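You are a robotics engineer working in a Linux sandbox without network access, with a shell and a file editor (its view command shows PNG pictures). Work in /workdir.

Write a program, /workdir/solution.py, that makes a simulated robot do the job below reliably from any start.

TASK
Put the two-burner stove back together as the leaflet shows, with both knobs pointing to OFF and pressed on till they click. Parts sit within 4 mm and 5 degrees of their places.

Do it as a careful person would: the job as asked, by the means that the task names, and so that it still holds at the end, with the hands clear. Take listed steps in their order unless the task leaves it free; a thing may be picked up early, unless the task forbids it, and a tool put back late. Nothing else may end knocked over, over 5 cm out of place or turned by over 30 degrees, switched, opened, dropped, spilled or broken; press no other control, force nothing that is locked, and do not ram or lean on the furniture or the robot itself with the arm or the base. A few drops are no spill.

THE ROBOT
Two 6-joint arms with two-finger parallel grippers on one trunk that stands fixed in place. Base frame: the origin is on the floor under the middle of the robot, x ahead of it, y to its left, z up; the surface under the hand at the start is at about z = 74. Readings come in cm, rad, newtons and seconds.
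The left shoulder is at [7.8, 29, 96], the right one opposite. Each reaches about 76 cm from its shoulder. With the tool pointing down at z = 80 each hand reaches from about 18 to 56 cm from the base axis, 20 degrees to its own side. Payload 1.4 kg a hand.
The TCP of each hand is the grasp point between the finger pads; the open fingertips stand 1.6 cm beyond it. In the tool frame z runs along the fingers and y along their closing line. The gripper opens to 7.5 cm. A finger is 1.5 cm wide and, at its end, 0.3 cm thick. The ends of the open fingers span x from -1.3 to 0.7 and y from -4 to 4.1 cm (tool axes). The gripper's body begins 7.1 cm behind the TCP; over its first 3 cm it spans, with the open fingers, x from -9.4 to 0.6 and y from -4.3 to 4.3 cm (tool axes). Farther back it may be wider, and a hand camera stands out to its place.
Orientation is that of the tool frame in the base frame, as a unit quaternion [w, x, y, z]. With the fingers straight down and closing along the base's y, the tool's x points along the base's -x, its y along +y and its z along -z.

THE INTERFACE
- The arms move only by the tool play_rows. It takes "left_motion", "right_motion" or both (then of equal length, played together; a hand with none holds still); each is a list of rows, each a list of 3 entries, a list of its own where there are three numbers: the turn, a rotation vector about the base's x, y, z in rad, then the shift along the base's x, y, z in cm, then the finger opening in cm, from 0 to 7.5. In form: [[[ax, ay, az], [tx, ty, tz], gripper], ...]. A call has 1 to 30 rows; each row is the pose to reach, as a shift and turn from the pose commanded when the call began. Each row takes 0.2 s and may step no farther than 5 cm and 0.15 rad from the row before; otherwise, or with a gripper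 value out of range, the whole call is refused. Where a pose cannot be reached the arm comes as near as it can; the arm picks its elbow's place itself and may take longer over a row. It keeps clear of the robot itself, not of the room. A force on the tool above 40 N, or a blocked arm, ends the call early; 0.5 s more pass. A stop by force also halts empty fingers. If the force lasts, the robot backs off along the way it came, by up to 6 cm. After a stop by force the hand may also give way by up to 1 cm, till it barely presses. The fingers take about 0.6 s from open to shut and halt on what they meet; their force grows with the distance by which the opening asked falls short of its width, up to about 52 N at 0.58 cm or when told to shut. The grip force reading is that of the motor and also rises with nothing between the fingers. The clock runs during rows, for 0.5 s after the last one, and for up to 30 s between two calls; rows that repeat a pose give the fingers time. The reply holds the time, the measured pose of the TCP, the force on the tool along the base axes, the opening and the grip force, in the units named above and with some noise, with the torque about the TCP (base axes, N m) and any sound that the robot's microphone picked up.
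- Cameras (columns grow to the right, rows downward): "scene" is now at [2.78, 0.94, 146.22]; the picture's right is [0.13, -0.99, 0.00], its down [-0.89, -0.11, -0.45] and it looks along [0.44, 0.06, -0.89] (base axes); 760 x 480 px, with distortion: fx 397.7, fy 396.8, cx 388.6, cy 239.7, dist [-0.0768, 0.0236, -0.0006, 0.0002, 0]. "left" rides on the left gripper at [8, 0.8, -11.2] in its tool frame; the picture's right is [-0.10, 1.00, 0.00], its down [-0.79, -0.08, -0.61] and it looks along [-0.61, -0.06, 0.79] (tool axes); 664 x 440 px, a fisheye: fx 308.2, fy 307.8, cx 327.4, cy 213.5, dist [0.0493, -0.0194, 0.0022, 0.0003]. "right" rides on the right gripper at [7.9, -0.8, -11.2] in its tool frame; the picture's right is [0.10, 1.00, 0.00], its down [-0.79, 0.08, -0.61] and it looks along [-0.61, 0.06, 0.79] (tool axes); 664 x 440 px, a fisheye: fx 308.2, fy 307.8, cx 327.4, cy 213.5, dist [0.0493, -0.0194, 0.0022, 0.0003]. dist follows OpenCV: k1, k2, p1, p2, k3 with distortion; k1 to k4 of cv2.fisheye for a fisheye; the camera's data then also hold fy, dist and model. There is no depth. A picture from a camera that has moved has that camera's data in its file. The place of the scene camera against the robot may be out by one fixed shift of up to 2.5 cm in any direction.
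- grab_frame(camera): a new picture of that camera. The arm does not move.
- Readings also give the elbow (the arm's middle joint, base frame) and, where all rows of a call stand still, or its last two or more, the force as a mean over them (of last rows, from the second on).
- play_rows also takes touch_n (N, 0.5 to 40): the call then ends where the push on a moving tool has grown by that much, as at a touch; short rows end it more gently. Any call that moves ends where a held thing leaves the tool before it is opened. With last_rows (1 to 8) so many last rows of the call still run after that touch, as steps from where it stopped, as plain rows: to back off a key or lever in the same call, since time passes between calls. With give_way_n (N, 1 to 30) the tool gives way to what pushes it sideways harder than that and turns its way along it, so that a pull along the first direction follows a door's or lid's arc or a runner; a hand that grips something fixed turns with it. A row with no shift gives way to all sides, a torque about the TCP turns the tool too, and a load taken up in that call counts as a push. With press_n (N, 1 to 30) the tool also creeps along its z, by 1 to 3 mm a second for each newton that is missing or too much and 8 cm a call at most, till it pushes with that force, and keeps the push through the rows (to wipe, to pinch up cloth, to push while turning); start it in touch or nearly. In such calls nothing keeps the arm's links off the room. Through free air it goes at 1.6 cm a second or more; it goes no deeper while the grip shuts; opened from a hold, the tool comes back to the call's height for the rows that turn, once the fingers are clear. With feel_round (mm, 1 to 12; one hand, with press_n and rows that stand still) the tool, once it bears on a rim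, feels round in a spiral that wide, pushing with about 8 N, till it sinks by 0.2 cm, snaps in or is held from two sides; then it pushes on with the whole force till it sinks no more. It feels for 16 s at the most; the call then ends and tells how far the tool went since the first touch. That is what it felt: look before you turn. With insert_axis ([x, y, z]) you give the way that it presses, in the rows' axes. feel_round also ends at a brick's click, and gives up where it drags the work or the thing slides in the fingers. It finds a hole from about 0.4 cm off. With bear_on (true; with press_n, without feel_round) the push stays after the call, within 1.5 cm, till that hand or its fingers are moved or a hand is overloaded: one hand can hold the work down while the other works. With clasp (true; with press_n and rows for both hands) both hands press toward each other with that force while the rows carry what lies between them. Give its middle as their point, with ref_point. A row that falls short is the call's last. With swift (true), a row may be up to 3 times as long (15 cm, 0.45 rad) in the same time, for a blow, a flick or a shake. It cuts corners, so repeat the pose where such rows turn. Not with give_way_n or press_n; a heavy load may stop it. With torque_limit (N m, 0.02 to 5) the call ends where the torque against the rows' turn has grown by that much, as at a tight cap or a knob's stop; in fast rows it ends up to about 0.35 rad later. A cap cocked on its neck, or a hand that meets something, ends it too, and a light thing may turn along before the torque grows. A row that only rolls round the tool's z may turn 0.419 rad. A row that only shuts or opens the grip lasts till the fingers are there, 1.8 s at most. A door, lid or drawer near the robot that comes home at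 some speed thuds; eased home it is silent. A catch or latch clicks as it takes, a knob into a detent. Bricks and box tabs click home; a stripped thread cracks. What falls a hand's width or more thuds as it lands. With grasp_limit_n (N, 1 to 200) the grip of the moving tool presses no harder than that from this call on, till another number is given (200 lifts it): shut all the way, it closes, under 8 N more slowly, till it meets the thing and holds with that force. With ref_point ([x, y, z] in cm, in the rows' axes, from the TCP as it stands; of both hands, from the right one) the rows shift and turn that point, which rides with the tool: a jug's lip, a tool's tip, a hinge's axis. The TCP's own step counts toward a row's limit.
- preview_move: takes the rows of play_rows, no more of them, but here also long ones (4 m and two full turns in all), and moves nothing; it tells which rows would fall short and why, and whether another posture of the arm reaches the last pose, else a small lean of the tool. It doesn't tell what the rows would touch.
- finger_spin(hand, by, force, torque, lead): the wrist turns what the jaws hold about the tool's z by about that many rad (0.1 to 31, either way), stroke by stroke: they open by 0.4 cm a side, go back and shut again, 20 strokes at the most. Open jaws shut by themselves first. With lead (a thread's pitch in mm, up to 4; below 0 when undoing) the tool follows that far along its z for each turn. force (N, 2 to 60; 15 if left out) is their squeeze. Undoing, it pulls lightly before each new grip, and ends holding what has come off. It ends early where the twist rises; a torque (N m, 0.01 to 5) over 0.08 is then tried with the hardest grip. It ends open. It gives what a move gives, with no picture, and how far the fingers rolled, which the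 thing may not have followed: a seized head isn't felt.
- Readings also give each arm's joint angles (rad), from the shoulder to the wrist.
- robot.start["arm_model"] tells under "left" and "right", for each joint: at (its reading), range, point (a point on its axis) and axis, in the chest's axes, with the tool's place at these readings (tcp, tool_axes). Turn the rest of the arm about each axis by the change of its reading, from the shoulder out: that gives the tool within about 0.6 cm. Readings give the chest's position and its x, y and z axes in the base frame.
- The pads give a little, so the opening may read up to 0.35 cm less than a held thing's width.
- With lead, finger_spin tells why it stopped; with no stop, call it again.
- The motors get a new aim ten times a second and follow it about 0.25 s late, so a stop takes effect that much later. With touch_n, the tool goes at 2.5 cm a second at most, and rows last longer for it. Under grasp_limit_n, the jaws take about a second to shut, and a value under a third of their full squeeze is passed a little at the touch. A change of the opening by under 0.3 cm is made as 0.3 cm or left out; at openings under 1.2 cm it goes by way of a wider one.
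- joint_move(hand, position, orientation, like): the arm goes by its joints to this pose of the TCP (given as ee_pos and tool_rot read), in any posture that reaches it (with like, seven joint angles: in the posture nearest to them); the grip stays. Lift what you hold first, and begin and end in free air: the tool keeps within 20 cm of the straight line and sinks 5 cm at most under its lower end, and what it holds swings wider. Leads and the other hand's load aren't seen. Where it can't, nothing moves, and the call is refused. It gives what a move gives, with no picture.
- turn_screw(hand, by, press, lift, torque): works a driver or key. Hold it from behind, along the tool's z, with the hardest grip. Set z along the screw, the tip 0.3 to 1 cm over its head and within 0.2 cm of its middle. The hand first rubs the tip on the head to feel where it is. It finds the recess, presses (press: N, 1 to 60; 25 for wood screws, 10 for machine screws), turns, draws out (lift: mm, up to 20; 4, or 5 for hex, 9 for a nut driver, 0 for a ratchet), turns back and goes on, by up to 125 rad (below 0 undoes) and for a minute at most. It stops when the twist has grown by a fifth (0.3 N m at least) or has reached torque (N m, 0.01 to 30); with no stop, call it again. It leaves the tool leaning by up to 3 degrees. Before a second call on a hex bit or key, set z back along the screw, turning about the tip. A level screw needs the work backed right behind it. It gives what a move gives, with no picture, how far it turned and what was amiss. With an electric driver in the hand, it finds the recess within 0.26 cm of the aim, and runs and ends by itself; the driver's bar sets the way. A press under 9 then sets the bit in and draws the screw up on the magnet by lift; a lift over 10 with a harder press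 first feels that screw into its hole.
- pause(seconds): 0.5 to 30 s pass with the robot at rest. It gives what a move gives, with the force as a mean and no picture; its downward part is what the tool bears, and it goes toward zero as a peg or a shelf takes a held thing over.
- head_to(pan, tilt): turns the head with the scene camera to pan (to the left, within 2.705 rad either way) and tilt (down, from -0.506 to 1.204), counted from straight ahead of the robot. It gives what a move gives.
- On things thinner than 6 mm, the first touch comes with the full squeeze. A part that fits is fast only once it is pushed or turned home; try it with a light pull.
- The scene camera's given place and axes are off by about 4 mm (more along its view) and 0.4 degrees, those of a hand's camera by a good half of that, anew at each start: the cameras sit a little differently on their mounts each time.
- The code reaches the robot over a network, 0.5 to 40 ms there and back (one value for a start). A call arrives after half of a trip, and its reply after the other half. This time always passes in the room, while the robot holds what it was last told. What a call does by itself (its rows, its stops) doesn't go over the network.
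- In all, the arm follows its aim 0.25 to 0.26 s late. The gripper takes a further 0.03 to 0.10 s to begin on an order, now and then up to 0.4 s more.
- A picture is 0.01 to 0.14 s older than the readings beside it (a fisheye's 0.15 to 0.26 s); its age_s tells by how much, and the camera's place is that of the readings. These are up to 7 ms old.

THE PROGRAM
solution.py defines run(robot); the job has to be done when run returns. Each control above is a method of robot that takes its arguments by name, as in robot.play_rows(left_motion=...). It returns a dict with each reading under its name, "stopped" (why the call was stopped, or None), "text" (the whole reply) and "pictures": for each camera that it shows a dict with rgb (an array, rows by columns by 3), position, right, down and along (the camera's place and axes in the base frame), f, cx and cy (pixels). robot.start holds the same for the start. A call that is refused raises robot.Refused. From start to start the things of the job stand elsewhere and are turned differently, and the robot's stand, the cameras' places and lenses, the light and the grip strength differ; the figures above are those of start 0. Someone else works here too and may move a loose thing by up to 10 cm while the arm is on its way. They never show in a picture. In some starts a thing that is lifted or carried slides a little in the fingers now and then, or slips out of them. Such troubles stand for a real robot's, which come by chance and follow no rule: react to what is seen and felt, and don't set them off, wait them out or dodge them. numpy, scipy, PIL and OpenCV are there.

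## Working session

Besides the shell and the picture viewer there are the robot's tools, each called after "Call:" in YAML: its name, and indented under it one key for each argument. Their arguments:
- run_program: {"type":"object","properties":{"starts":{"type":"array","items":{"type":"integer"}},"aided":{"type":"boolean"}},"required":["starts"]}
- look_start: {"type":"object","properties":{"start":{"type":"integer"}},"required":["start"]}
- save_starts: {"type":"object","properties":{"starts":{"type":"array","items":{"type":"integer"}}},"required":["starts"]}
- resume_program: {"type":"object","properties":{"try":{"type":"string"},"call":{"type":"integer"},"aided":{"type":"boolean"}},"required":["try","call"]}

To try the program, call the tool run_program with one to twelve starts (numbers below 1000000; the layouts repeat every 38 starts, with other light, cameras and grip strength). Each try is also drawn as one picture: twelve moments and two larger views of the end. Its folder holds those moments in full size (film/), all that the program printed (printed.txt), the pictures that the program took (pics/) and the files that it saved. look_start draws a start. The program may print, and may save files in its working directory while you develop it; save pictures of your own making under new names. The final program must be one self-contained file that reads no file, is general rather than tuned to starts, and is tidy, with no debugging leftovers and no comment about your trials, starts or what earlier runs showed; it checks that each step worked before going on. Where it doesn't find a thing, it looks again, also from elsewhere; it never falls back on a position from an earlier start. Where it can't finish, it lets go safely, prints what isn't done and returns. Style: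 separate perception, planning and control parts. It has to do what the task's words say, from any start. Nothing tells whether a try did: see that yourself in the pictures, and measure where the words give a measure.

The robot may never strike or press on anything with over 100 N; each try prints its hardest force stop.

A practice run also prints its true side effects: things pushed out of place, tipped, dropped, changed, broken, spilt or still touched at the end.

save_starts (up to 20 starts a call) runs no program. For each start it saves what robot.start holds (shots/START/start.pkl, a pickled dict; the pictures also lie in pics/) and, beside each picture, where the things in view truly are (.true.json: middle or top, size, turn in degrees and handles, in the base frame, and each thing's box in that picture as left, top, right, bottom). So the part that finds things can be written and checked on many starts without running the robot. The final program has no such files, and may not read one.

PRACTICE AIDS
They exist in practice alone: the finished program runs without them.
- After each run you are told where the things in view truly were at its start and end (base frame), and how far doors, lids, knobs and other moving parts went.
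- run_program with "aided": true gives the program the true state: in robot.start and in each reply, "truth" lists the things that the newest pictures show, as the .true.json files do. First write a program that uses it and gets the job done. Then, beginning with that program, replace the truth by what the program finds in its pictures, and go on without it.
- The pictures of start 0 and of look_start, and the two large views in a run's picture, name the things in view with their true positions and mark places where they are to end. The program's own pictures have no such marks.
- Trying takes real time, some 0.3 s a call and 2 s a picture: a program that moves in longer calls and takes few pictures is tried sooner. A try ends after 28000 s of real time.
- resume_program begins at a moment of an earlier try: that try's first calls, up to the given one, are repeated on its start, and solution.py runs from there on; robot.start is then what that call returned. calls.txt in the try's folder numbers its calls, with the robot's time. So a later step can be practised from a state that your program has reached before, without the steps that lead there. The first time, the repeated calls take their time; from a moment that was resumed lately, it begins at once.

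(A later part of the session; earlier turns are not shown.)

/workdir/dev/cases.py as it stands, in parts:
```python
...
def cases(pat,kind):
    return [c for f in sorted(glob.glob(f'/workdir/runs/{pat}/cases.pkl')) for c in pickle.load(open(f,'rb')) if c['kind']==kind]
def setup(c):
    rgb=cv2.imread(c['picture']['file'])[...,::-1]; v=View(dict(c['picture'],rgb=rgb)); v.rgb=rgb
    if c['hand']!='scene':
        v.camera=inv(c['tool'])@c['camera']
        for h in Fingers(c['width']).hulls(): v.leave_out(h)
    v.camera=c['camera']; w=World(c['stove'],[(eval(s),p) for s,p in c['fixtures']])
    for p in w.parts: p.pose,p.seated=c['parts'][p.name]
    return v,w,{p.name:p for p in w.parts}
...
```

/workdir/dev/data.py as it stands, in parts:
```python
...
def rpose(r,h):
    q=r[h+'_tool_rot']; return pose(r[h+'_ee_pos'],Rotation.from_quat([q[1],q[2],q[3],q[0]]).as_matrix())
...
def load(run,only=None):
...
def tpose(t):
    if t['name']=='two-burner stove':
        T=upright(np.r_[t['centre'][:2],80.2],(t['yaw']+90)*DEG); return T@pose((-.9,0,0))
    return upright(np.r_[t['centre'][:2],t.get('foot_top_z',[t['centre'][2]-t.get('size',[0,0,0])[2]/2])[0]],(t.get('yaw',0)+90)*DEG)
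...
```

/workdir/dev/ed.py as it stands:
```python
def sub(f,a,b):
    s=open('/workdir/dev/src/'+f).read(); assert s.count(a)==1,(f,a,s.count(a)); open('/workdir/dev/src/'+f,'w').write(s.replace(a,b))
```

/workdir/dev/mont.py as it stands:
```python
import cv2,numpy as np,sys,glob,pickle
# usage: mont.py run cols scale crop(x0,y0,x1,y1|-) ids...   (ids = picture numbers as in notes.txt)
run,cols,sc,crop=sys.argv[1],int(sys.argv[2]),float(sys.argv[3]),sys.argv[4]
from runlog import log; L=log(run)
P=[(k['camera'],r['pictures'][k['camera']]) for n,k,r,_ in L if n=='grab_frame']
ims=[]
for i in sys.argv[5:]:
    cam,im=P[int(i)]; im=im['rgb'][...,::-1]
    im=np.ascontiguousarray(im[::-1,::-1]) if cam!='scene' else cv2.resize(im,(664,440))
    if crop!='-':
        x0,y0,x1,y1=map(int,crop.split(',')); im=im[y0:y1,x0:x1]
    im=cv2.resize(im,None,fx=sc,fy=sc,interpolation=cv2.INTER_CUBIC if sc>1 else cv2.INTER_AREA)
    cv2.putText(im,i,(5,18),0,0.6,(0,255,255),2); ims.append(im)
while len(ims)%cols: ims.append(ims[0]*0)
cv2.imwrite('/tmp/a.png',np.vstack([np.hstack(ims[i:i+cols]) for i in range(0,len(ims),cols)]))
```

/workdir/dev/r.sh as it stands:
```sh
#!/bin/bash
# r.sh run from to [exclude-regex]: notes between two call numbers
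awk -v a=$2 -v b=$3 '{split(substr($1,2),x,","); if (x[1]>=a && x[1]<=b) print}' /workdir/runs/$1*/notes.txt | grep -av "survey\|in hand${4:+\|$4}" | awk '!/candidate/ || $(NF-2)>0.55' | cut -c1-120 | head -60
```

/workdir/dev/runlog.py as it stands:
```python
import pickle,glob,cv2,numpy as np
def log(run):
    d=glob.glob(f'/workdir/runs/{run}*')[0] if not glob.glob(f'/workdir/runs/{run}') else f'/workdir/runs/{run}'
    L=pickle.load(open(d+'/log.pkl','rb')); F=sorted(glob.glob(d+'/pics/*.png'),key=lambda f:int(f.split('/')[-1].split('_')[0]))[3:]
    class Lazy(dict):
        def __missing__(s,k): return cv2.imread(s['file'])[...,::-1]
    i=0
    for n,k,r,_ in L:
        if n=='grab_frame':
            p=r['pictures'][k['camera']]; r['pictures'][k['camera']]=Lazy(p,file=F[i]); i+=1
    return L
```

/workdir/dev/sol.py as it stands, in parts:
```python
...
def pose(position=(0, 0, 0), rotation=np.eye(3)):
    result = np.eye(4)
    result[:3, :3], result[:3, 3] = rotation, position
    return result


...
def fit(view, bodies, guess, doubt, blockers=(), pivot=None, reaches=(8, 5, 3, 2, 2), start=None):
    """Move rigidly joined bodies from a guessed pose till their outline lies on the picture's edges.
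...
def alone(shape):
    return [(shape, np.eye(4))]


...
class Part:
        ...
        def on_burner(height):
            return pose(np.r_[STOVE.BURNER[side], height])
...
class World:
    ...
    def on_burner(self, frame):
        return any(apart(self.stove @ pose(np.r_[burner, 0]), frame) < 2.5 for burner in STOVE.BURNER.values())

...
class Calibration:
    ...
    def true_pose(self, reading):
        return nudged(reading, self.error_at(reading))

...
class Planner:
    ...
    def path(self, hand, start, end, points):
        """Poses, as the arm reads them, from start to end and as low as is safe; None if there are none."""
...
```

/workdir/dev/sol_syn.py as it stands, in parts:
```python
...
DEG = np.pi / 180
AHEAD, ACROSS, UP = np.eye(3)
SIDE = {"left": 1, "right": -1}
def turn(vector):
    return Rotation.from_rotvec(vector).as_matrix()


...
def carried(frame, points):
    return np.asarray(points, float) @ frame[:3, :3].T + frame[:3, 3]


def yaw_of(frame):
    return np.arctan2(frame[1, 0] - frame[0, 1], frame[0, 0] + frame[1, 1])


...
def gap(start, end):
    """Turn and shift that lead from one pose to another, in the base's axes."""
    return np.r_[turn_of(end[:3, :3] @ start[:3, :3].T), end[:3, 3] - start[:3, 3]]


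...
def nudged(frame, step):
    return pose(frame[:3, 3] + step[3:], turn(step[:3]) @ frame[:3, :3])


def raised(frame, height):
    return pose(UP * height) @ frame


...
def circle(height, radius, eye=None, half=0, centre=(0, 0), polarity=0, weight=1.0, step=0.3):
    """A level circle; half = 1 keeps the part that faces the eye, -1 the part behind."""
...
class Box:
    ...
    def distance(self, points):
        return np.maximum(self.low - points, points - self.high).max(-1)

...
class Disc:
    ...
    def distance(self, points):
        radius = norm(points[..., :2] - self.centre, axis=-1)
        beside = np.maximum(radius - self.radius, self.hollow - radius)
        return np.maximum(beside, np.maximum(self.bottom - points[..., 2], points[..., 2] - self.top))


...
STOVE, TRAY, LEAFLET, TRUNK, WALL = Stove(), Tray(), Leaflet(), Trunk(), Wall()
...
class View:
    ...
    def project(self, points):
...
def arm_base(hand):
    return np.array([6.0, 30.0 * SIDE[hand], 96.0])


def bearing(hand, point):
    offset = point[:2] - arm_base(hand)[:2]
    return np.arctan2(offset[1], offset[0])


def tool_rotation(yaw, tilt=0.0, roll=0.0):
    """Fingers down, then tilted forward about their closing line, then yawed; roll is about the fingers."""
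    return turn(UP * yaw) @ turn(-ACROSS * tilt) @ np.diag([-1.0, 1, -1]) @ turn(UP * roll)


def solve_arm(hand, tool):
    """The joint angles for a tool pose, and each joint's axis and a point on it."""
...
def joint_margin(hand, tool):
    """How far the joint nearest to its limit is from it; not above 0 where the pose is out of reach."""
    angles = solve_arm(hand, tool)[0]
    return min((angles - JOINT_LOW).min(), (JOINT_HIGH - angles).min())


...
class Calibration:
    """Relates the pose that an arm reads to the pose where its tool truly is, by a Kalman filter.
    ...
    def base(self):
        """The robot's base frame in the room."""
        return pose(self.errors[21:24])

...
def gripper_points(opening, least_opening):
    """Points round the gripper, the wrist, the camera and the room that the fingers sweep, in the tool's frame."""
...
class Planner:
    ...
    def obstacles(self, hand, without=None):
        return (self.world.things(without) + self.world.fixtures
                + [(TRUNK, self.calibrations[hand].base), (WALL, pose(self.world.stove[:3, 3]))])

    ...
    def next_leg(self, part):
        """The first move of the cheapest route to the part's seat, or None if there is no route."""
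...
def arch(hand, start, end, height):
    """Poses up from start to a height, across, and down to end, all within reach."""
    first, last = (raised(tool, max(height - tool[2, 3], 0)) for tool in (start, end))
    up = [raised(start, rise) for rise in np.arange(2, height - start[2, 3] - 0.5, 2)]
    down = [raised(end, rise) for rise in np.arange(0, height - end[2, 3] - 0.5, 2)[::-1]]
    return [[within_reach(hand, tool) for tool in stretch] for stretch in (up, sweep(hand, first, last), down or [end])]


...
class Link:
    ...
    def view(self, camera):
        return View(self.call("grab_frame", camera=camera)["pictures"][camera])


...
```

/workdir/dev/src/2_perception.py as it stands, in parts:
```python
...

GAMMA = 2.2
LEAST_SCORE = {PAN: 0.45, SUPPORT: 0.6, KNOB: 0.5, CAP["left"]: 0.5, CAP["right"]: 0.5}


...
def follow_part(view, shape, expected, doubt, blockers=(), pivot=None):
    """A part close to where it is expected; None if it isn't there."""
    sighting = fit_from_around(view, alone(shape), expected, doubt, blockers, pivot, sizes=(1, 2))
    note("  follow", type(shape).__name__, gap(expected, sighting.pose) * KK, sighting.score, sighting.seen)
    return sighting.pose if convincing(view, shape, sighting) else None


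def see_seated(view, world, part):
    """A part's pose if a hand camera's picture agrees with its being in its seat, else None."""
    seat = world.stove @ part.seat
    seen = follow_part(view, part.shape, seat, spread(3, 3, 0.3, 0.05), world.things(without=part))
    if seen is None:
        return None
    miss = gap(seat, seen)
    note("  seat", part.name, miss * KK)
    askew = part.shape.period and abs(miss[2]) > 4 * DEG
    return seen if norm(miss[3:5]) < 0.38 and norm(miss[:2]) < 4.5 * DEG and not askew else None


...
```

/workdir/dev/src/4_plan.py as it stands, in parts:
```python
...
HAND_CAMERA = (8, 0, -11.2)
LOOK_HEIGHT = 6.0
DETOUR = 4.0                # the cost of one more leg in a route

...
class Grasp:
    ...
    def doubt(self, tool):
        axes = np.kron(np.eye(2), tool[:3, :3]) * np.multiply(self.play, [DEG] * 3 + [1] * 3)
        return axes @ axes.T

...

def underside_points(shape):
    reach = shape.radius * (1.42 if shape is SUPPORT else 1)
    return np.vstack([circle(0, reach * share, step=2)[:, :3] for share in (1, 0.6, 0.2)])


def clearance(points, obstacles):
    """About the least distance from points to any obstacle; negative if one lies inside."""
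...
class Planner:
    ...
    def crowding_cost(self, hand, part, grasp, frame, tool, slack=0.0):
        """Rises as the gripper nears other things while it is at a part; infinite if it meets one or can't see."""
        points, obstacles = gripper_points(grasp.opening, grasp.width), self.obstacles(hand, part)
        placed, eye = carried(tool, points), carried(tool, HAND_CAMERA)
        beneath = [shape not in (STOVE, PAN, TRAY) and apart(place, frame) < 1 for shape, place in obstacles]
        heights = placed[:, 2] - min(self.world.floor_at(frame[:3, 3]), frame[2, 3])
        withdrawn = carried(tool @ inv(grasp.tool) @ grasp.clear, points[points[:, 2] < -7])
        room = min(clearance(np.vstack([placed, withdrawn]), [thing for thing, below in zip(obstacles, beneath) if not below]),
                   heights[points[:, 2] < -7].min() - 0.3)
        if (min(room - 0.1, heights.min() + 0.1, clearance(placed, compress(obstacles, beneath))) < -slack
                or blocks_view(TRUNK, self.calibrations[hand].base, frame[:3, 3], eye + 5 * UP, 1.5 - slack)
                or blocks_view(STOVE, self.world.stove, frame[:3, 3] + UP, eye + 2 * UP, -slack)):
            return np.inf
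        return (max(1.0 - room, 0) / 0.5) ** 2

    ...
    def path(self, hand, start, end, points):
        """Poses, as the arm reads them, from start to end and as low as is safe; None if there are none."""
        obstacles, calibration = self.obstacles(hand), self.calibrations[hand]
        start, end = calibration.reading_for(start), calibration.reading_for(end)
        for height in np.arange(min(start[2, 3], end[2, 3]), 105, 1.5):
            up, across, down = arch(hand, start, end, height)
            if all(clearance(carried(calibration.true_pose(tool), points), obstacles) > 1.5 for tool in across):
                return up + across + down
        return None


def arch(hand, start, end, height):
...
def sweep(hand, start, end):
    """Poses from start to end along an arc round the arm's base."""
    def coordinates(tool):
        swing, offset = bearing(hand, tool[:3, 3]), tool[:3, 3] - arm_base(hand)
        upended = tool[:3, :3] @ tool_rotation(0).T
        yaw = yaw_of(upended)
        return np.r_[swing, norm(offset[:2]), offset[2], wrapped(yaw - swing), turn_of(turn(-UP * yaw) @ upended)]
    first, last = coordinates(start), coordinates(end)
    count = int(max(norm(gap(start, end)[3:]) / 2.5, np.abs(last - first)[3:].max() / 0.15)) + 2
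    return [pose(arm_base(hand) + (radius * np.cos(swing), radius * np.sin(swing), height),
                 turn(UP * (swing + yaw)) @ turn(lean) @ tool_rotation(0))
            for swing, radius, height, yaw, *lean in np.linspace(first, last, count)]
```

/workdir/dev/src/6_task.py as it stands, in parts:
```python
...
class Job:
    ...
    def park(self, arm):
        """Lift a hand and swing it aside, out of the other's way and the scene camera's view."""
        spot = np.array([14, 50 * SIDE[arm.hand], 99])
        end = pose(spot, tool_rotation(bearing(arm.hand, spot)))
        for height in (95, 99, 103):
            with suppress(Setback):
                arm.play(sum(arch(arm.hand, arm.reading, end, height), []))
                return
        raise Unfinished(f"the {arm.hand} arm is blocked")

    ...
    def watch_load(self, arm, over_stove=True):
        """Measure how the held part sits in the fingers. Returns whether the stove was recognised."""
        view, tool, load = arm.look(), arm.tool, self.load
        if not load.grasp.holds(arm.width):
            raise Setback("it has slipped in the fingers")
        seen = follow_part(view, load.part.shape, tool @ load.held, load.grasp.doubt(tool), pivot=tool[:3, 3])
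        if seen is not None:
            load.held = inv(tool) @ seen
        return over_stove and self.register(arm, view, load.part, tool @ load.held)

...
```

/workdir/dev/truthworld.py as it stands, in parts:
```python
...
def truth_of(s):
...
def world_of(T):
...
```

```bash
cd /workdir/dev; cat > /tmp/scale.py <<'E'
import sys,time; sys.path.insert(0,'/workdir/dev')
from cases import *
import sol,copy,dataclasses
from collections import defaultdict
E=defaultdict(list)
for c in cases('0[12][692]_*','follow'):
    sh=eval(c['shape'])
    if not isinstance(sh,(Socket,Cap)) or c['result'] is None: continue
    held=c['pivot'] is not None
    v,w,P=setup(c)
    if not w.on_burner(c['result']) or c['result'][2,3]-w.stove[2,3]>5: continue
    tp,t=true_pose(c,sh,c['result'][:3,3])
    hd=(c['result'][:3,3]-v.eye)*(1,1,0); hd/=norm(hd)
    row=[]
    for k in (1,0.99,0.98):
        s2=copy.copy(sh); s2.radius*=k
        if isinstance(sh,Socket): s2.recess_radius*=k
        s=fit(v,alone(s2),c['expected'],c['prior'],[(eval(a),p) for a,p in c['blockers']],c['pivot'],(3,2,2),start=c['result'])
        e=s.pose[:3,3]-tp; row+=[e@hd,e[2],s.score]
    E[c['shape'],held].append(row)
for k in sorted(E): print(k,len(E[k]),np.nanmedian(E[k],0))
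E
python /tmp/scale.py; ./r.sh 023_start45 70 82; ./r.sh 023_start51 72 84;  ./r.sh 023_start54 100 118 ; ./r.sh 023_start54 262 276
```

```text
("CAP['left']", False) 10 [0.07 0.05 0.62 0.04 0.07 0.58 0.05 0.07 0.51]
("CAP['left']", True) 24 [ 0.1   0.04  0.7   0.02  0.07  0.7  -0.04  0.12  0.7 ]
("CAP['right']", False) 9 [0.05 0.05 0.7  0.04 0.06 0.69 0.04 0.07 0.64]
("CAP['right']", True) 26 [0.15 0.04 0.67 0.1  0.07 0.67 0.06 0.1  0.67]
("CUP['left']", False) 11 [ 0.04 -0.03  0.74  0.04 -0.    0.72  0.05  0.01  0.67]
("CUP['left']", True) 25 [ 0.11 -0.11  0.68  0.05 -0.05  0.68  0.01  0.01  0.67]
("CUP['right']", False) 10 [ 0.05 -0.03  0.71  0.06 -0.01  0.7   0.07 -0.01  0.67]
("CUP['right']", True) 20 [ 0.13 -0.11  0.7   0.1  -0.06  0.7   0.07 -0.03  0.7 ]
("RING['left']", False) 10 [0.03 0.02 0.82 0.04 0.05 0.79 0.06 0.06 0.74]
("RING['left']", True) 23 [ 0.2  -0.17  0.67  0.16 -0.12  0.67  0.11 -0.06  0.67]
("RING['right']", False) 10 [0.09 0.02 0.85 0.09 0.04 0.82 0.1  0.05 0.76]
("RING['right']", True) 19 [ 0.19 -0.19  0.64  0.16 -0.15  0.64  0.13 -0.11  0.64]
[74,18]   follow Pan [-0.74  0.26 -0.46 -0.14 -0.23 -0.11] 0.56 0.87
[74,18]   seen [ 0.    0.   -0.   -0.06 -0.12 -0.14]
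[78,18]    !! play_rows stopped in row 4 (right hand): the arm was blocked (forearm on something outside) []
[78,18] SETBACK stopped in row 4 (right hand): the arm was blocked (forearm on something outside 1.48
[74,19]   candidate right drip pan [ 31.96 -43.43  74.71] 0.71 0.87 0.76
[74,19]   seen [ 0.    0.    0.    0.06 -0.   -0.07]
[79,20]   follow Pan [-0.83  1.3  -0.76 -0.48 -0.36 -0.23] 0.64 0.89
[79,20]   seen [ 0.    0.   -0.   -0.42 -0.36 -0.3 ]
[80,20]    !! play_rows stopped in row 6 (right hand): the arm was blocked (forearm on something outside) []
[80,20] SETBACK stopped in row 6 (right hand): the arm was blocked (forearm on something outside 1.53
[102,25]   stove [-0.07  0.08 -0.04  0.01  0.02 -0.13] 0.72 0.26
[102,25]   follow Pan [ 0.04 -0.14 -0.    0.06 -0.01 -0.02] 0.62 0.84
[102,25]   seat right drip pan [ 0.04 -0.14 -0.    0.06 -0.01 -0.02]
[102,25] == large burner cup right rest cost 7.93 tilt 52.00 w 5.80 0.00 yaws -0.12 44.54
[106,26]   candidate large burner cup [ 76.83 -31.29  74.03] 0.73 1.00 0.91
[106,26]   seen [ 0.    0.   -0.    0.8  -0.29 -0.42]
[106,26] == large burner cup right rest cost 11.32 tilt 45.00 w 1.18 1.50 yaws -0.12 104.54
[109,27]   candidate large burner cup [ 76.72 -31.74  74.08] 0.76 0.89 0.98
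[109,27]   seen [ 0.    0.   -0.   -0.11 -0.45  0.05]
[113,28]   follow Socket [-0.33 -0.22  0.   -0.01  0.13 -0.15] 0.72 0.90
[113,28]   seen [ 0.    0.   -0.   -0.12 -0.32 -0.1 ]
[115,28]   at it [ 0.1   0.01  0.03  0.03 -0.07 -0.01]
[116,28]   grip width 0.00 1.18
[116,28] SETBACK the fingers have missed it 0.00
[266,61]   candidate small flame ring [ 75.99 -38.96  74.  ] 0.73 1.00 1.48
[266,61]   seen [ 0.    0.   -0.    1.36 -0.4  -0.45]
[266,61] == small flame ring right rest cost 15.09 tilt 45.00 w 1.44 2.20 yaws -0.01 -45.46
[269,62]   candidate small flame ring [ 75.71 -39.24  74.03] 0.76 1.00 1.70
[269,62]   seen [ 0.    0.   -0.   -0.27 -0.28  0.03]
[272,63]   follow Socket [-0.74  0.56  0.29 -0.06  0.15 -0.15] 0.69 0.91
[272,63]   seen [ 0.    0.    0.   -0.33 -0.13 -0.13]
[274,63]   at it [-0.28 -0.29 -0.19  0.03 -0.02  0.08]
[275,63]   grip width 0.00 1.44
[275,63] SETBACK the fingers have missed it 0.00
```

```bash
cd /workdir/dev; python - <<'E'
import sys; sys.path.insert(0,'/workdir/dev')
from data import *
for run,a,b in (('023_start45',70,80),('023_start51',72,82),('022_start45',94,99)):
    L=log(run); S=tpose(next(t for n,k,r,_ in L for t in r.get('truth') or [] if t['name']=='two-burner stove'))
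    print(run,S[:3,3])
    for i in range(a,b):
        n,k,r,_=L[i]
        if 'right_ee_pos' not in r: continue
        T=rpose(r,'right'); ang,ax,pt=solve_arm('right',T)
        print(i,n,len(k.get('right_motion',[])),T[:3,3],'wrist in stove',carried(inv(S),pt[4]),'fe',carried(inv(S),pt[3]),np.array(r['right_contact_force']),np.array(r['right_ft_torque']),'STOP' if r['stopped'] else '')
        if r['stopped']: print('   ',r['stopped'],'\n   z',T[:3,2],'x',T[:3,0],ang,'elbow',pt[2],r['right_elbow'])
E
grep -l "blocked" ../runs/*/notes.txt
```

```text
023_start45 [40.2  11.58 80.2 ]
70 play_rows 6 [ 37.75 -25.84  77.76] wrist in stove [  0.81 -23.52   6.99] fe [  4.17 -21.87  13.37] [-2.   3.9  5.9] [-0.01  0.05 -0.04] 
71 play_rows 6 [ 37.78 -25.87  77.48] wrist in stove [  0.72 -23.62   6.85] fe [  4.   -22.02  13.29] [-1.8  4.8  5.6] [ 0.    0.02 -0.07] 
72 pause 0 [ 37.77 -25.87  77.48] wrist in stove [  0.71 -23.62   6.85] fe [  3.99 -22.02  13.29] [-1.8  5.   6.2] [ 0.04 -0.01 -0.05] 
74 play_rows 6 [ 37.74 -25.88  77.34] wrist in stove [  0.64 -23.66   6.78] fe [  3.88 -22.08  13.24] [-2.1  4.7  7.1] [ 0.03 -0.08 -0.07] 
75 play_rows 6 [ 37.7  -26.03  77.46] wrist in stove [  0.61 -23.71   6.75] fe [  3.91 -22.11  13.18] [-2.   3.9  9.7] [ 0.09 -0.06  0.  ] 
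76 play_rows 6 [ 37.57 -26.12  77.56] wrist in stove [  0.65 -23.77   6.74] fe [  4.03 -22.14  13.12] [-2.8  5.1  8.9] [ 0.04 -0.03 -0.04] 
77 play_rows 6 [ 38.41 -26.6   77.02] wrist in stove [  1.02 -24.45   6.64] fe [  4.01 -23.07  13.27] [2.8 0.5 2.3] [ 0.12 -0.09 -0.03] STOP
    stopped in row 4 (right hand): the arm was blocked (forearm on something outside); the commanded pose is now the measured one 
   z [ 0.07 -0.81 -0.58] x [-1.   -0.07 -0.02] [0.45 0.99 1.55 1.06 0.71 0.6 ] elbow [ 27.75 -19.53 110.38] [27.79, -19.59, 110.41]
78 play_rows 1 [ 38.39 -26.56  77.01] wrist in stove [  1.   -24.41   6.63] fe [  4.   -23.03  13.25] [ 0.3 -1.4  2.2] [ 0.08 -0.19  0.01] 
79 play_rows 2 [ 37.72 -25.34  78.36] wrist in stove [  0.61 -23.01   7.64] fe [  3.96 -21.32  14.02] [-2.3 -2.4  1.1] [ 0.01 -0.04  0.06] 
023_start51 [42.7   1.92 80.2 ]
72 pause 0 [ 32.   -35.04  80.94] wrist in stove [ -1.96 -25.72  10.76] fe [  1.91 -24.95  17.02] [-2.5 -0.6  1.5] [ 0.02 -0.03  0.04] 
74 play_rows 7 [ 32.32 -34.56  77.28] wrist in stove [ -1.69 -25.23   7.13] fe [  2.21 -24.4   13.36] [-1.3  5.1  6.1] [ 0.07  0.08 -0.06] 
75 play_rows 6 [ 32.2  -34.77  77.07] wrist in stove [ -1.78 -25.46   6.91] fe [  2.1  -24.66  13.17] [-3.4  6.1 11.4] [-0.03  0.13 -0.03] 
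76 play_rows 6 [ 32.07 -34.8   76.89] wrist in stove [ -1.85 -25.52   6.72] fe [  2.05 -24.72  12.96] [-3.6  6.5 12. ] [-0.02  0.17 -0.01] 
77 pause 0 [ 32.07 -34.81  76.88] wrist in stove [ -1.85 -25.53   6.71] fe [  2.05 -24.74  12.95] [-2.9  6.8 12.3] [-0.04  0.16 -0.03] 
79 play_rows 6 [ 32.51 -34.75  76.54] wrist in stove [ -1.98 -25.51   6.85] fe [  1.59 -24.77  13.29] [-0.1  2.8  5.1] [ 0.02 -0.04 -0.03] STOP
    stopped in row 6 (right hand): the arm was blocked (forearm on something outside); the commanded pose is now the measured one 
   z [-0.22 -0.75 -0.62] x [-0.95  0.3  -0.03] [0.19 0.88 1.81 0.97 0.8  0.72] elbow [ 27.95 -25.87 112.84] [28.01, -25.9, 112.78]
80 play_rows 1 [ 32.6  -34.66  76.62] wrist in stove [ -1.93 -25.4    6.94] fe [  1.63 -24.65  13.38] [-0.7  1.   1.7] [0.01 0.02 0.01] 
81 play_rows 2 [ 32.84 -33.4   77.62] wrist in stove [ -1.7  -24.08   7.87] fe [  2.03 -23.16  14.19] [-0.1  0.3 -0.7] [ 0.02 -0.06  0.06] 
022_start45 [40.2  11.58 80.2 ]
94 pause 0 [ 37.63 -26.29  77.88] wrist in stove [  0.72 -24.     7.14] fe [  4.05 -22.42  13.56] [0.2 3.1 1. ] [ 0.02  0.02 -0.02] 
96 play_rows 6 [ 37.59 -26.33  77.83] wrist in stove [  0.69 -24.05   7.1 ] fe [  4.01 -22.47  13.52] [0.8 3.5 0.8] [ 0.   -0.01 -0.01] 
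97 play_rows 6 [ 38.13 -27.96  76.95] wrist in stove [  0.81 -25.65   6.31] fe [  3.77 -24.38  12.97] [-3.4  5.2  9.3] [ 0.06 -0.02 -0.07] 
98 play_rows 1 [ 38.17 -27.96  76.85] wrist in stove [  0.78 -25.66   6.26] fe [  3.69 -24.41  12.95] [-3.   5.4  8.7] [ 0.04  0.01 -0.03] 
../runs/023_start45/notes.txt
../runs/023_start51/notes.txt
```

```bash
cd /workdir/dev; cat > /tmp/defl.py <<'E'
import sys; sys.path.insert(0,'/workdir/dev')
from data import *
def track(run,h):
    L=log(run); st=pickle.load(open(f"/workdir/shots/{run.split('start')[1]}/start.pkl",'rb')); aim=rpose(st,h)
    for i,(n,k,r,_) in enumerate(L):
        m=k.get(h+'_motion')
        if m:
            want=nudged(aim,np.r_[m[-1][0],m[-1][1]])
            aim=rpose(r,h) if r['stopped'] or 'out of reach' in r['text'] else want
            yield i,want,rpose(r,h),r
if __name__=='__main__':
  for run,h,a,b in (('023_start45','right',66,80),('023_start51','right',70,82),('022_start45','right',90,99),('022_start41','left',466,473)):
    print(run)
    for i,want,T,r in track(run,h):
        if a<=i<b: print(i,T[:3,3],'defl deg',(solve_arm(h,T)[0]-solve_arm(h,want)[0])/DEG,gap(want,T)[3:],np.array(r[h+'_contact_force']),np.array(r[h+'_ft_torque']),'STOP' if r['stopped'] else '')
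E
python /tmp/defl.py; python mont.py 023_start51 2 1 - 19 20
```

```text
023_start45
66 [ 37.28 -26.05  81.34] defl deg [ 0.19 -0.19  0.75 -0.57  0.34  0.03] [-0.25  0.07 -0.19] [0.1 0.4 0.2] [-0.01  0.05  0.01] 
69 [ 37.67 -25.61  77.8 ] defl deg [ 0.45 -0.43 -0.32  0.55  0.35  0.2 ] [0.05 0.39 0.3 ] [-1.5  2.6  3.7] [ 0.04  0.03 -0.05] 
70 [ 37.75 -25.84  77.76] defl deg [ 0.56 -0.65 -0.62  0.91  0.34  0.07] [0.18 0.51 0.53] [-2.   3.9  5.9] [-0.01  0.05 -0.04] 
71 [ 37.78 -25.87  77.48] defl deg [ 0.59 -1.08 -0.01 -0.31  0.4  -0.26] [0.28 0.57 0.41] [-1.8  4.8  5.6] [ 0.    0.02 -0.07] 
74 [ 37.74 -25.88  77.34] defl deg [ 0.84 -1.22 -0.19 -0.65  0.57  0.05] [0.46 0.86 0.36] [-2.1  4.7  7.1] [ 0.03 -0.08 -0.07] 
75 [ 37.7  -26.03  77.46] defl deg [ 1.05 -1.47 -0.22 -0.94  0.32  0.35] [0.65 1.03 0.43] [-2.   3.9  9.7] [ 0.09 -0.06  0.  ] 
76 [ 37.57 -26.12  77.56] defl deg [ 1.1  -1.4  -0.58 -0.33  0.39  0.19] [0.65 1.06 0.57] [-2.8  5.1  8.9] [ 0.04 -0.03 -0.04] 
77 [ 38.41 -26.6   77.02] defl deg [ 3.35 -1.79 -3.5   2.2   1.56  2.88] [1.49 3.07 1.22] [2.8 0.5 2.3] [ 0.12 -0.09 -0.03] STOP
78 [ 38.39 -26.56  77.01] defl deg [ 0.06  0.03 -0.03  0.06  0.03  0.09] [-0.02  0.04 -0.01] [ 0.3 -1.4  2.2] [ 0.08 -0.19  0.01] 
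79 [ 37.72 -25.34  78.36] defl deg [-0.03  0.16  0.5   1.2  -0.14 -0.16] [-0.56 -0.36  0.17] [-2.3 -2.4  1.1] [ 0.01 -0.04  0.06] 
023_start51
71 [ 31.99 -35.05  80.97] defl deg [-0.01 -0.39  0.28 -0.2  -0.35 -0.29] [ 0.04 -0.09  0.15] [-3.1 -0.9  1.9] [-0.02 -0.01  0.05] 
74 [ 32.32 -34.56  77.28] defl deg [ 0.75 -0.77 -0.56  1.15  0.26  0.51] [0.31 0.47 0.55] [-1.3  5.1  6.1] [ 0.07  0.08 -0.06] 
75 [ 32.2  -34.77  77.07] defl deg [ 1.09 -1.19 -0.67  1.49  0.22  0.36] [0.47 0.63 0.81] [-3.4  6.1 11.4] [-0.03  0.13 -0.03] 
76 [ 32.07 -34.8   76.89] defl deg [ 1.26 -1.2  -0.67  1.62  0.26  0.6 ] [0.45 0.72 0.82] [-3.6  6.5 12. ] [-0.02  0.17 -0.01] 
79 [ 32.51 -34.75  76.54] defl deg [ 1.94 -2.07 -0.92  0.13  0.34  0.87] [1.39 1.2  0.78] [-0.1  2.8  5.1] [ 0.02 -0.04 -0.03] STOP
80 [ 32.6  -34.66  76.62] defl deg [ 0.17 -0.05 -0.19  0.22 -0.01  0.03] [0.09 0.09 0.08] [-0.7  1.   1.7] [0.01 0.02 0.01] 
81 [ 32.84 -33.4   77.62] defl deg [-0.07  0.14  0.46 -0.62 -0.32 -0.36] [-0.1  -0.15 -0.17] [-0.1  0.3 -0.7] [ 0.02 -0.06  0.06] 
022_start45
92 [ 37.56 -25.93  77.86] defl deg [ 0.34  0.04 -0.52  0.65  0.52  0.31] [-0.03  0.33  0.08] [1.1 2.8 1.6] [ 0.04  0.03 -0.01] 
93 [ 37.62 -26.29  77.87] defl deg [ 0.17 -0.23 -0.4   0.57  0.62  0.2 ] [-0.    0.27  0.17] [-0.3  2.   2.3] [ 0.04  0.06 -0.03] 
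96 [ 37.59 -26.33  77.83] defl deg [ 0.18 -0.39 -0.34  0.43  0.68  0.32] [0.04 0.31 0.19] [0.8 3.5 0.8] [ 0.   -0.01 -0.01] 
97 [ 38.13 -27.96  76.95] defl deg [ 0.86 -1.47 -0.71  0.5   0.62  0.06] [0.59 0.89 0.78] [-3.4  5.2  9.3] [ 0.06 -0.02 -0.07] 
98 [ 38.17 -27.96  76.85] defl deg [ 0.86 -1.57 -0.41 -0.12  0.55  0.  ] [0.63 0.89 0.68] [-3.   5.4  8.7] [ 0.04  0.01 -0.03] 
022_start41
466 [33.19 17.99 78.03] defl deg [ 0.26 -1.09 -0.29  4.22  5.74 -1.94] [-0.5  2.2  0.6] [-3.9 10.1 22.5] [-0.8  -0.89  0.26] 
467 [33.2  18.01 78.02] defl deg [ 0.54 -1.06 -0.52  5.23  6.04 -1.97] [-0.63  2.53  0.66] [-4.8 11.3 26.6] [-0.95 -1.12  0.35] 
468 [33.21 18.03 77.95] defl deg [ 0.46 -1.16 -0.33  5.17  6.19 -2.41] [-0.74  2.57  0.64] [-4.6 12.  28.2] [-0.98 -0.86  0.23] 
469 [33.29 18.1  77.92] defl deg [ 0.38 -1.14 -0.33  5.29  6.48 -2.35] [-0.77  2.64  0.63] [-4.4 11.8 26.7] [-0.99 -1.14  0.34] 
470 [33.11 18.51 77.88] defl deg [-0.4  -4.11 -1.21  9.39  7.44 -3.68] [-1.02  2.55  2.38] [-0.1  1.3  0. ] [ 0.02 -0.01  0.  ] STOP
471 [33.33 18.43 77.89] defl deg [-0.09  0.04 -0.11 -0.37  0.21  0.04] [ 0.22 -0.08  0.01] [-0.1  1.4  1. ] [-0.08 -0.01  0.05] 
472 [33.17 18.43 77.93] defl deg [ 0.02  0.1  -0.33  0.33 -0.23  0.27] [ 0.06 -0.08  0.05] [-2.5  2.2  0.8] [ 0.   -0.06  0.03] 
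```

View /tmp/a.png

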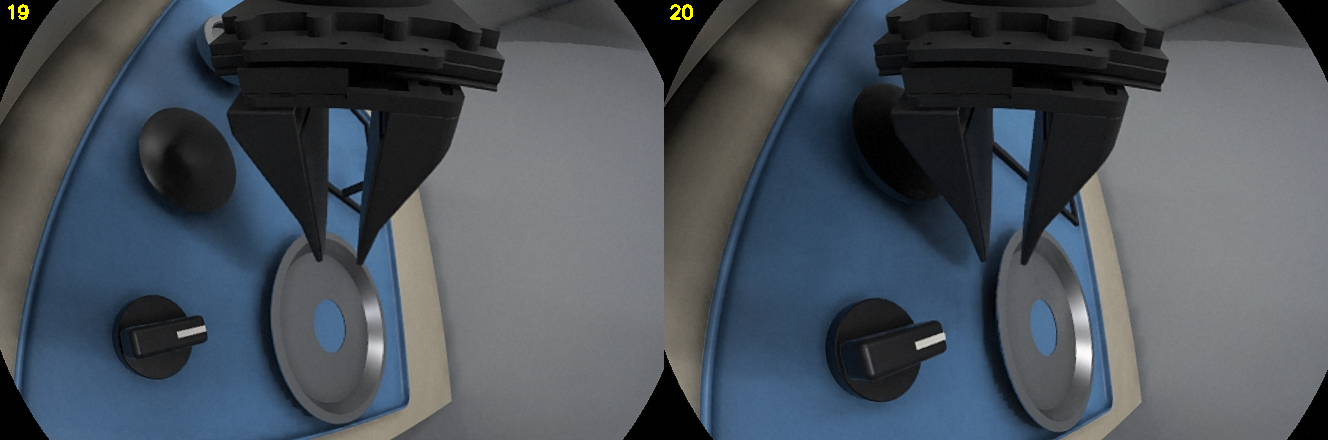

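```bash
cd /workdir/runs/023_start51; ls film; python -c "
import cv2,glob
for f in sorted(glob.glob('film/*'))[:3]: print(f,cv2.imread(f).shape if f.endswith('png') else '')
import pickle,numpy as np
np.set_printoptions(precision=2,suppress=True)
s=pickle.load(open('/workdir/shots/51/start.pkl','rb')); print(s['arm_model']['right'])"
```

```text
00_0s.png
01_35s.png
02_77s.png
03_107s.png
04_139s.png
05_199s.png
06_248s.png
07_346s.png
08_434s.png
09_536s.png
10_742s.png
11_743s.png
film/00_0s.png (400, 640, 3)
film/01_35s.png (400, 640, 3)
film/02_77s.png (400, 640, 3)
{'at': [-0.60633, 0.07767, 0.0, 1.71793, 1.34513, 1.57795, -0.60057], 'range': [[-2.58309, 3.01942], [-1.53589, 2.05949], [0.0, 0.0], [0.03491, 3.05433], [-1.53589, 1.53589], [0.03491, 3.10669], [-2.05949, 2.05949]], 'point': [[6.0, -30.0, -4.09], [7.64, -31.14, 0.0], [7.64, -31.14, 0.0], [9.33, -32.3, 26.32], [30.05, -46.68, 26.71], [33.3, -48.93, 19.32], [30.04, -46.7, 15.78]], 'axis': [[0.0, 0.0, 1.0], [0.5698, 0.8218, 0.0], [0.0, 0.0, 0.0], [0.5698, 0.8218, 0.0], [0.5698, 0.8218, 0.0], [-0.8218, 0.5698, -0.0009], [-0.0033, -0.0064, -1.0]], 'slides': [False, False, False, False, False, False, False], 'tcp': [25.6, -46.76, 2.7], 'tool_axes': [[-1.0, 0.0057, 0.0032], [0.0057, 1.0, -0.0064], [-0.0033, -0.0064, -1.0]]}
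```

View /workdir/runs/023_start51/film.png

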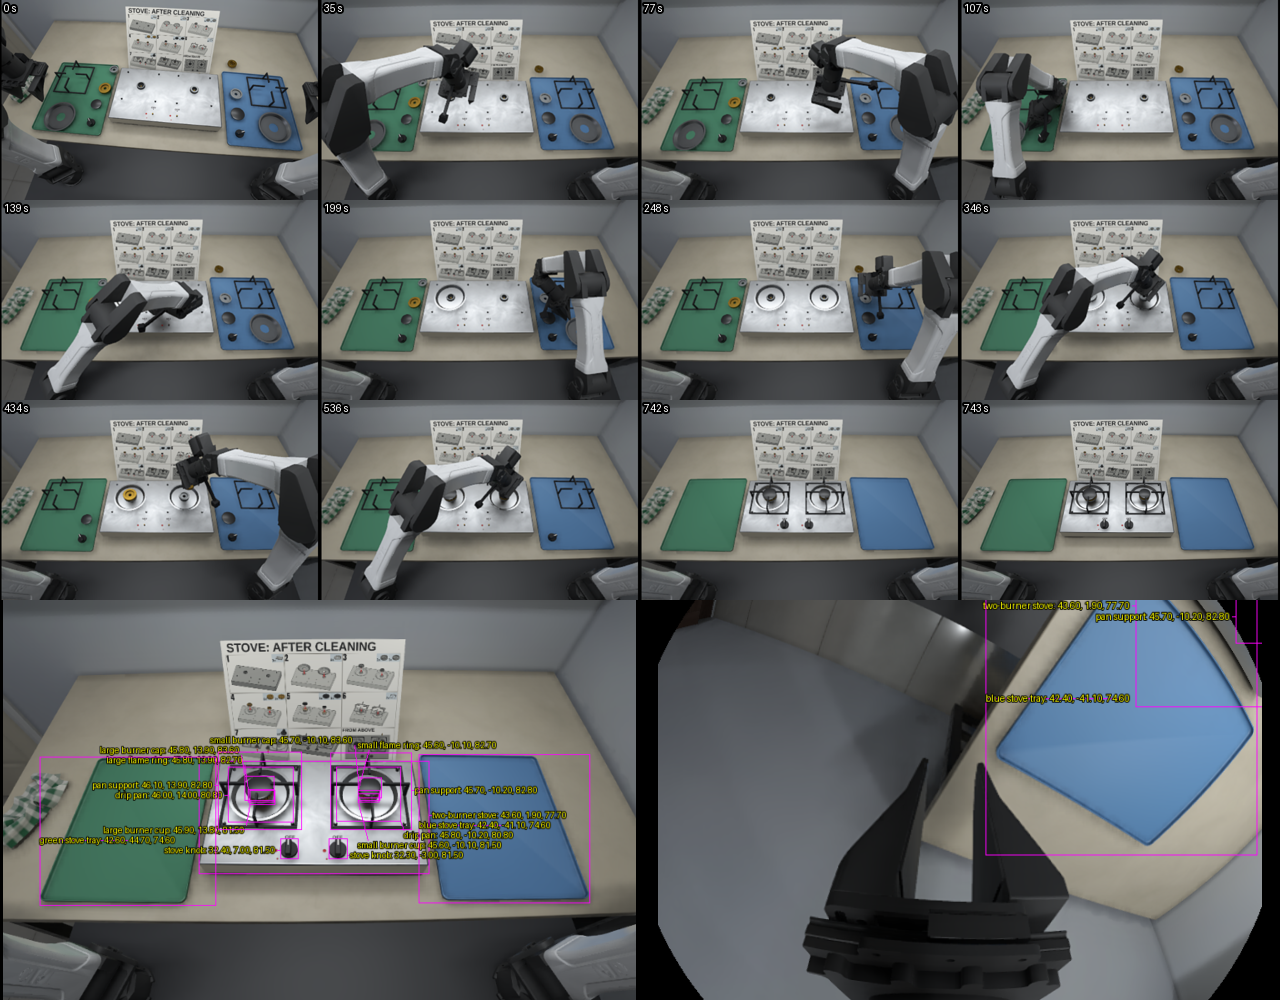

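```bash
cd /workdir/dev; cat > /tmp/motor.py <<'E'
import sys,os; sys.path.insert(0,'/workdir/dev'); sys.path.insert(0,'/tmp')
from data import *
MOTOR = np.vstack([circle(z, 3.0, step=0.5)[:, :3] for z in np.arange(3,9.1,.5)])
def motor_points(hand, tool):
    _, axes, points = solve_arm(hand, tool)
    return carried(pose(points[4], np.c_[axes[1], np.cross(axes[4], axes[1]), axes[4]]), MOTOR)
for d in sorted(glob.glob('/workdir/runs/02[023]_*')):
    L=pickle.load(open(d+'/log.pkl','rb')); S=tpose(next(t for n,k,r,_ in L for t in r.get('truth') or [] if t['name']=='two-burner stove'))
    out=[]
    for i,(n,k,r,_) in enumerate(L):
        for h in SIDE:
            if h+'_motion' in k:
                c=STOVE.solids[0].distance(carried(inv(S),motor_points(h,rpose(r,h)))).min()-.25
                if c<1.3: out.append(f"{i}{h[0]} {c:.1f} F{r[h+'_contact_force'][2]:.0f}")
    if out: print(os.path.basename(d),' | '.join(out))
E
python /tmp/motor.py
```

```text
020_start13 34l 0.7 F1 | 37l 0.7 F2
020_start17 104r 1.1 F0 | 107r 1.0 F2
020_start18 68r 0.2 F0 | 71r 0.1 F0 | 72r 0.8 F2 | 73r 0.9 F-0
020_start7 66r -0.0 F0
020_start8 68r 1.2 F1 | 69r 0.3 F-1 | 70r 0.3 F1
022_start38 68r 0.2 F1 | 71r 0.2 F1 | 72r -0.2 F7 | 73r -0.2 F8 | 74r -0.0 F0 | 75r -0.1 F1 | 84r 0.4 F0 | 87r 0.5 F0
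022_start41 35l 1.1 F-1 | 38l 1.2 F0
022_start45 92r -0.0 F2 | 93r 0.0 F2 | 96r 0.0 F1 | 97r -0.3 F9 | 98r -0.3 F9 | 99r -0.3 F11 | 100r -0.1 F5
022_start9 65r -0.1 F-1 | 68r 0.1 F-0 | 69r -0.1 F0 | 70r 0.0 F1
023_start41 35l 1.0 F0 | 38l 1.0 F-2
023_start45 69r -0.0 F4 | 70r -0.2 F6 | 71r -0.2 F6 | 74r -0.2 F7 | 75r -0.3 F10 | 76r -0.4 F9 | 77r -0.0 F2 | 78r -0.1 F2 | 79r 0.5 F1
023_start51 34l 0.3 F-0 | 37l 0.3 F-1 | 74r -0.2 F6 | 75r -0.3 F11 | 76r -0.4 F12 | 79r -0.0 F5 | 80r -0.0 F2 | 81r 0.6 F-1
```

```bash
cd /workdir/dev; python - <<'E'
from ed import sub
sub('4_plan.py','''def underside_points(''','''def motor_points(hand, tool):
    """Points round the motor that stands out from the far side of the wrist, in the room."""
    _, axes, points = solve_arm(hand, tool)
    return carried(pose(points[4], np.c_[axes[1], np.cross(axes[4], axes[1]), axes[4]]), WRIST_MOTOR)


def underside_points(''')
sub('4_plan.py','''LOOK_HEIGHT = 6.0
''','''WRIST_MOTOR = np.vstack([circle(length, 3.4, step=1.2)[:, :3] for length in (3, 5, 7, 9.4)])
LOOK_HEIGHT = 6.0
''')
sub('4_plan.py','''        withdrawn = carried(tool @ inv(grasp.tool) @ grasp.clear, points[points[:, 2] < -7])
        room = min(clearance(np.vstack([placed, withdrawn]), [thing for thing, below in zip(obstacles, beneath) if not below]),
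''','''        withdrawn = tool @ inv(grasp.tool) @ grasp.clear
        swept = np.vstack([placed, carried(withdrawn, points[points[:, 2] < -7]),
                           motor_points(hand, tool), motor_points(hand, withdrawn)])
        room = min(clearance(swept, [thing for thing, below in zip(obstacles, beneath) if not below]),
''')
sub('4_plan.py','''            if all(clearance(carried(calibration.true_pose(tool), points), obstacles) > 1.5 for tool in across):
''','''            if all(clearance(np.vstack([carried(tool, points), motor_points(hand, tool)]), obstacles) > 1.5
                   for tool in map(calibration.true_pose, across)):
''')
sub('2_perception.py','''def see_seated(''','''def follow_held(view, shape, expected, doubt, tool):
    """A part in the fingers; None if it doesn't show."""
    seen = follow_part(view, shape, expected, doubt, pivot=tool[:3, 3])
    if seen is None or not isinstance(shape, (Socket, Cap)):
        return seen
    toward_eye = (view.eye - seen[:3, 3]) * (1, 1, 0)
    return pose(toward_eye / norm(toward_eye) * HELD_RIM_BIAS) @ seen


def see_seated(''')
sub('2_perception.py','''GAMMA = 2.2
''','''GAMMA = 2.2
HELD_RIM_BIAS = 0.11        # between the fingers, a round part shows this much too far from the camera
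''')
sub('6_task.py','''follow_part(view, load.part.shape, tool @ load.held, load.grasp.doubt(tool), pivot=tool[:3, 3])''','''follow_held(view, load.part.shape, tool @ load.held, load.grasp.doubt(tool), tool)''')
E
./build.sh; grep -n "1.5 \* shape.radius + 22" src/4_plan.py; (python pathtest.py 0 2 4 6 8 10 12 14 16 18 20 22 24 > /tmp/pt0.txt 2>&1 &) ; python pathtest.py 1 3 5 7 9 11 13 15 17 19 21 23 25 > /tmp/pt1.txt; sleep 20; cat /tmp/pt0.txt /tmp/pt1.txt | sort -n
```

```text
132:        if norm((frame[:3, 3] - middle)[:2]) < 1.5 * shape.radius + 22:
0 10s total 17.8 
1 22s total 24.3 
2 51s total 30.9 
3 54s total 18.5 
4 23s total 28.5 
5 34s total 22.6 
6 61s total 26.8 
7 39s total 20.0 
8 43s total 36.3 large burner cup go none | large burner cup c6.8
9 10s total 20.5 
10 17s total 17.7 
11 31s total 22.6 
12 19s total 25.8 
13 10s total 22.1 
14 44s total 26.4 
15 53s total 32.9 large burner cup c9.8
16 63s total 49.5 large burner cup c9.7 | small flame ring c14.6
17 18s total 27.2 
18 14s total 23.9 left knob c6.6
19 10s total 20.7 
20 32s total 19.8 
21 44s total 27.7 
23 13s total 23.3 
25 39s total 28.7 
```

```bash
cd /workdir/dev; cat /tmp/pt0.txt | tail -2; python - <<'E'
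from truthworld import *
w=world_of(truth_of(8)); P=Planner(w,{h:Calibration(h) for h in SIDE})
for p in w.parts[:2]: p.pose=w.stove@p.seat; p.seated=True
p=w.parts[2]; l=P.next_leg(p); h=l.hand
print(h,l.final,l.cost,np.arccos(-l.grasp.tool[2,2])/DEG,yaw_of(l.source)/DEG,p.pose[:3,3],w.fixtures[2][1][:3,3])
spot = np.array([14, 50 * SIDE[h], 99]); start=pose(spot, tool_rotation(bearing(h, spot)))
end=raised(l.source@l.grasp.clear,4); pts=gripper_points(l.grasp.opening,l.grasp.opening); C=P.calibrations[h]
for height in (82,88,94,100,104):
    up,ac,dn=arch(h,start,end,height)
    r=[(min((clearance(q,[o]),type(o[0]).__name__,n) for o in P.obstacles(h) for n,q in (('g',carried(t,pts)),('m',motor_points(h,t)))),i,t[:3,3]) for i,t in enumerate(ac)]
    print(height,len(ac),min(r,key=lambda a:a[0][0]))
E
```

```text
20 32s total 19.8 
22 18s total 25.7 
right False 6.786934837809943 45.00000000000001 25.999999999999996 [ 70.7 -17.1  74.4] [69.8 11.7 76.6]
82 27 ((np.float64(-1.2593655406025022), 'Wall', 'm'), 7, array([ 27.87, -53.56,  94.51]))
88 26 ((np.float64(-1.2668828107976253), 'Wall', 'm'), 7, array([ 28.51, -53.55,  95.92]))
94 26 ((np.float64(-1.2668828107976253), 'Wall', 'm'), 7, array([ 28.51, -53.55,  97.6 ]))
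100 26 ((np.float64(-1.2668828107976111), 'Wall', 'm'), 7, array([ 28.51, -53.55, 100.  ]))
104 26 ((np.float64(-0.07847186257440342), 'Wall', 'm'), 7, array([ 28.51, -53.55, 104.  ]))
```

```bash
cd /workdir/dev; python - <<'E'
from ed import sub
sub('4_plan.py','''        for height in np.arange(min(start[2, 3], end[2, 3]), 105, 1.5):
            up, across, down = arch(hand, start, end, height)
            if all(clearance(np.vstack([carried(tool, points), motor_points(hand, tool)]), obstacles) > 1.5
                   for tool in map(calibration.true_pose, across)):
                return up + across + down
        return None
''','''        best, most_room = None, 0.0
        for height in np.arange(min(start[2, 3], end[2, 3]), 105, 1.5):
            up, across, down = arch(hand, start, end, height)
            room = min(clearance(np.vstack([carried(tool, points), motor_points(hand, tool)]), obstacles)
                       for tool in map(calibration.true_pose, across))
            if room > most_room:
                best, most_room = up + across + down, room
            if room > 1.5:
                break
        return best
''')
sub('4_plan.py','''    """Poses from start to end along an arc round the arm's base."""''','''    """Poses from start to end along an arc round the arm's base, with the arm drawn in early and put out late."""''')
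sub('4_plan.py','''    return [pose(arm_base(hand) + (radius * np.cos(swing), radius * np.sin(swing), height),
                 turn(UP * (swing + yaw)) @ turn(lean) @ tool_rotation(0))
            for swing, radius, height, yaw, *lean in np.linspace(first, last, count)]
''','''    stations, share = np.linspace(first, last, count), np.linspace(0, 1, count)
    stations[:, 1] -= 0.7 * abs(last[1] - first[1]) * share * (1 - share)
    return [pose(arm_base(hand) + (radius * np.cos(swing), radius * np.sin(swing), height),
                 turn(UP * (swing + yaw)) @ turn(lean) @ tool_rotation(0))
            for swing, radius, height, yaw, *lean in stations]
''')
sub('6_task.py','[14, 50 * SIDE[arm.hand], 99]','[13, 48 * SIDE[arm.hand], 99]')
E
sed -i 's/\[14, 50 \* SIDE/[13, 48 * SIDE/' pathtest.py; ./build.sh; python - <<'E'
from cases import *
c=[c for c in cases('022_start41','survey') if c['pic']==72][0]
v,w,P=setup(c); im=np.ascontiguousarray(v.rgb[...,::-1]); im=cv2.resize(im,None,fx=1.5,fy=1.5)
for y,col in ((-79,(0,0,255)),(-84,(0,255,0)),(-89,(255,0,0))):
    for p in v.project(np.array([(x,w.stove[1,3]+y,w.stove[2,3]-6.2) for x in range(0,110,2)])): cv2.circle(im,tuple((p*1.5).astype(int)),1,col,-1)
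cv2.imwrite('/tmp/a.png',im); print(w.stove[:3,3])
for h in SIDE:
    spot = np.array([13, 48 * SIDE[h], 99]); T=pose(spot, tool_rotation(bearing(h, spot))); print(joint_margin(h,T),motor_points(h,T).min(0),motor_points(h,T).max(0))
E
```

```text
[40.94 -7.19 80.6 ]
0.17056359138529786 [ 12.5   53.64 112.26] [ 21.1   62.05 119.04]
0.17056359138529786 [ 12.55 -62.03 112.26] [ 21.15 -53.62 119.04]
```

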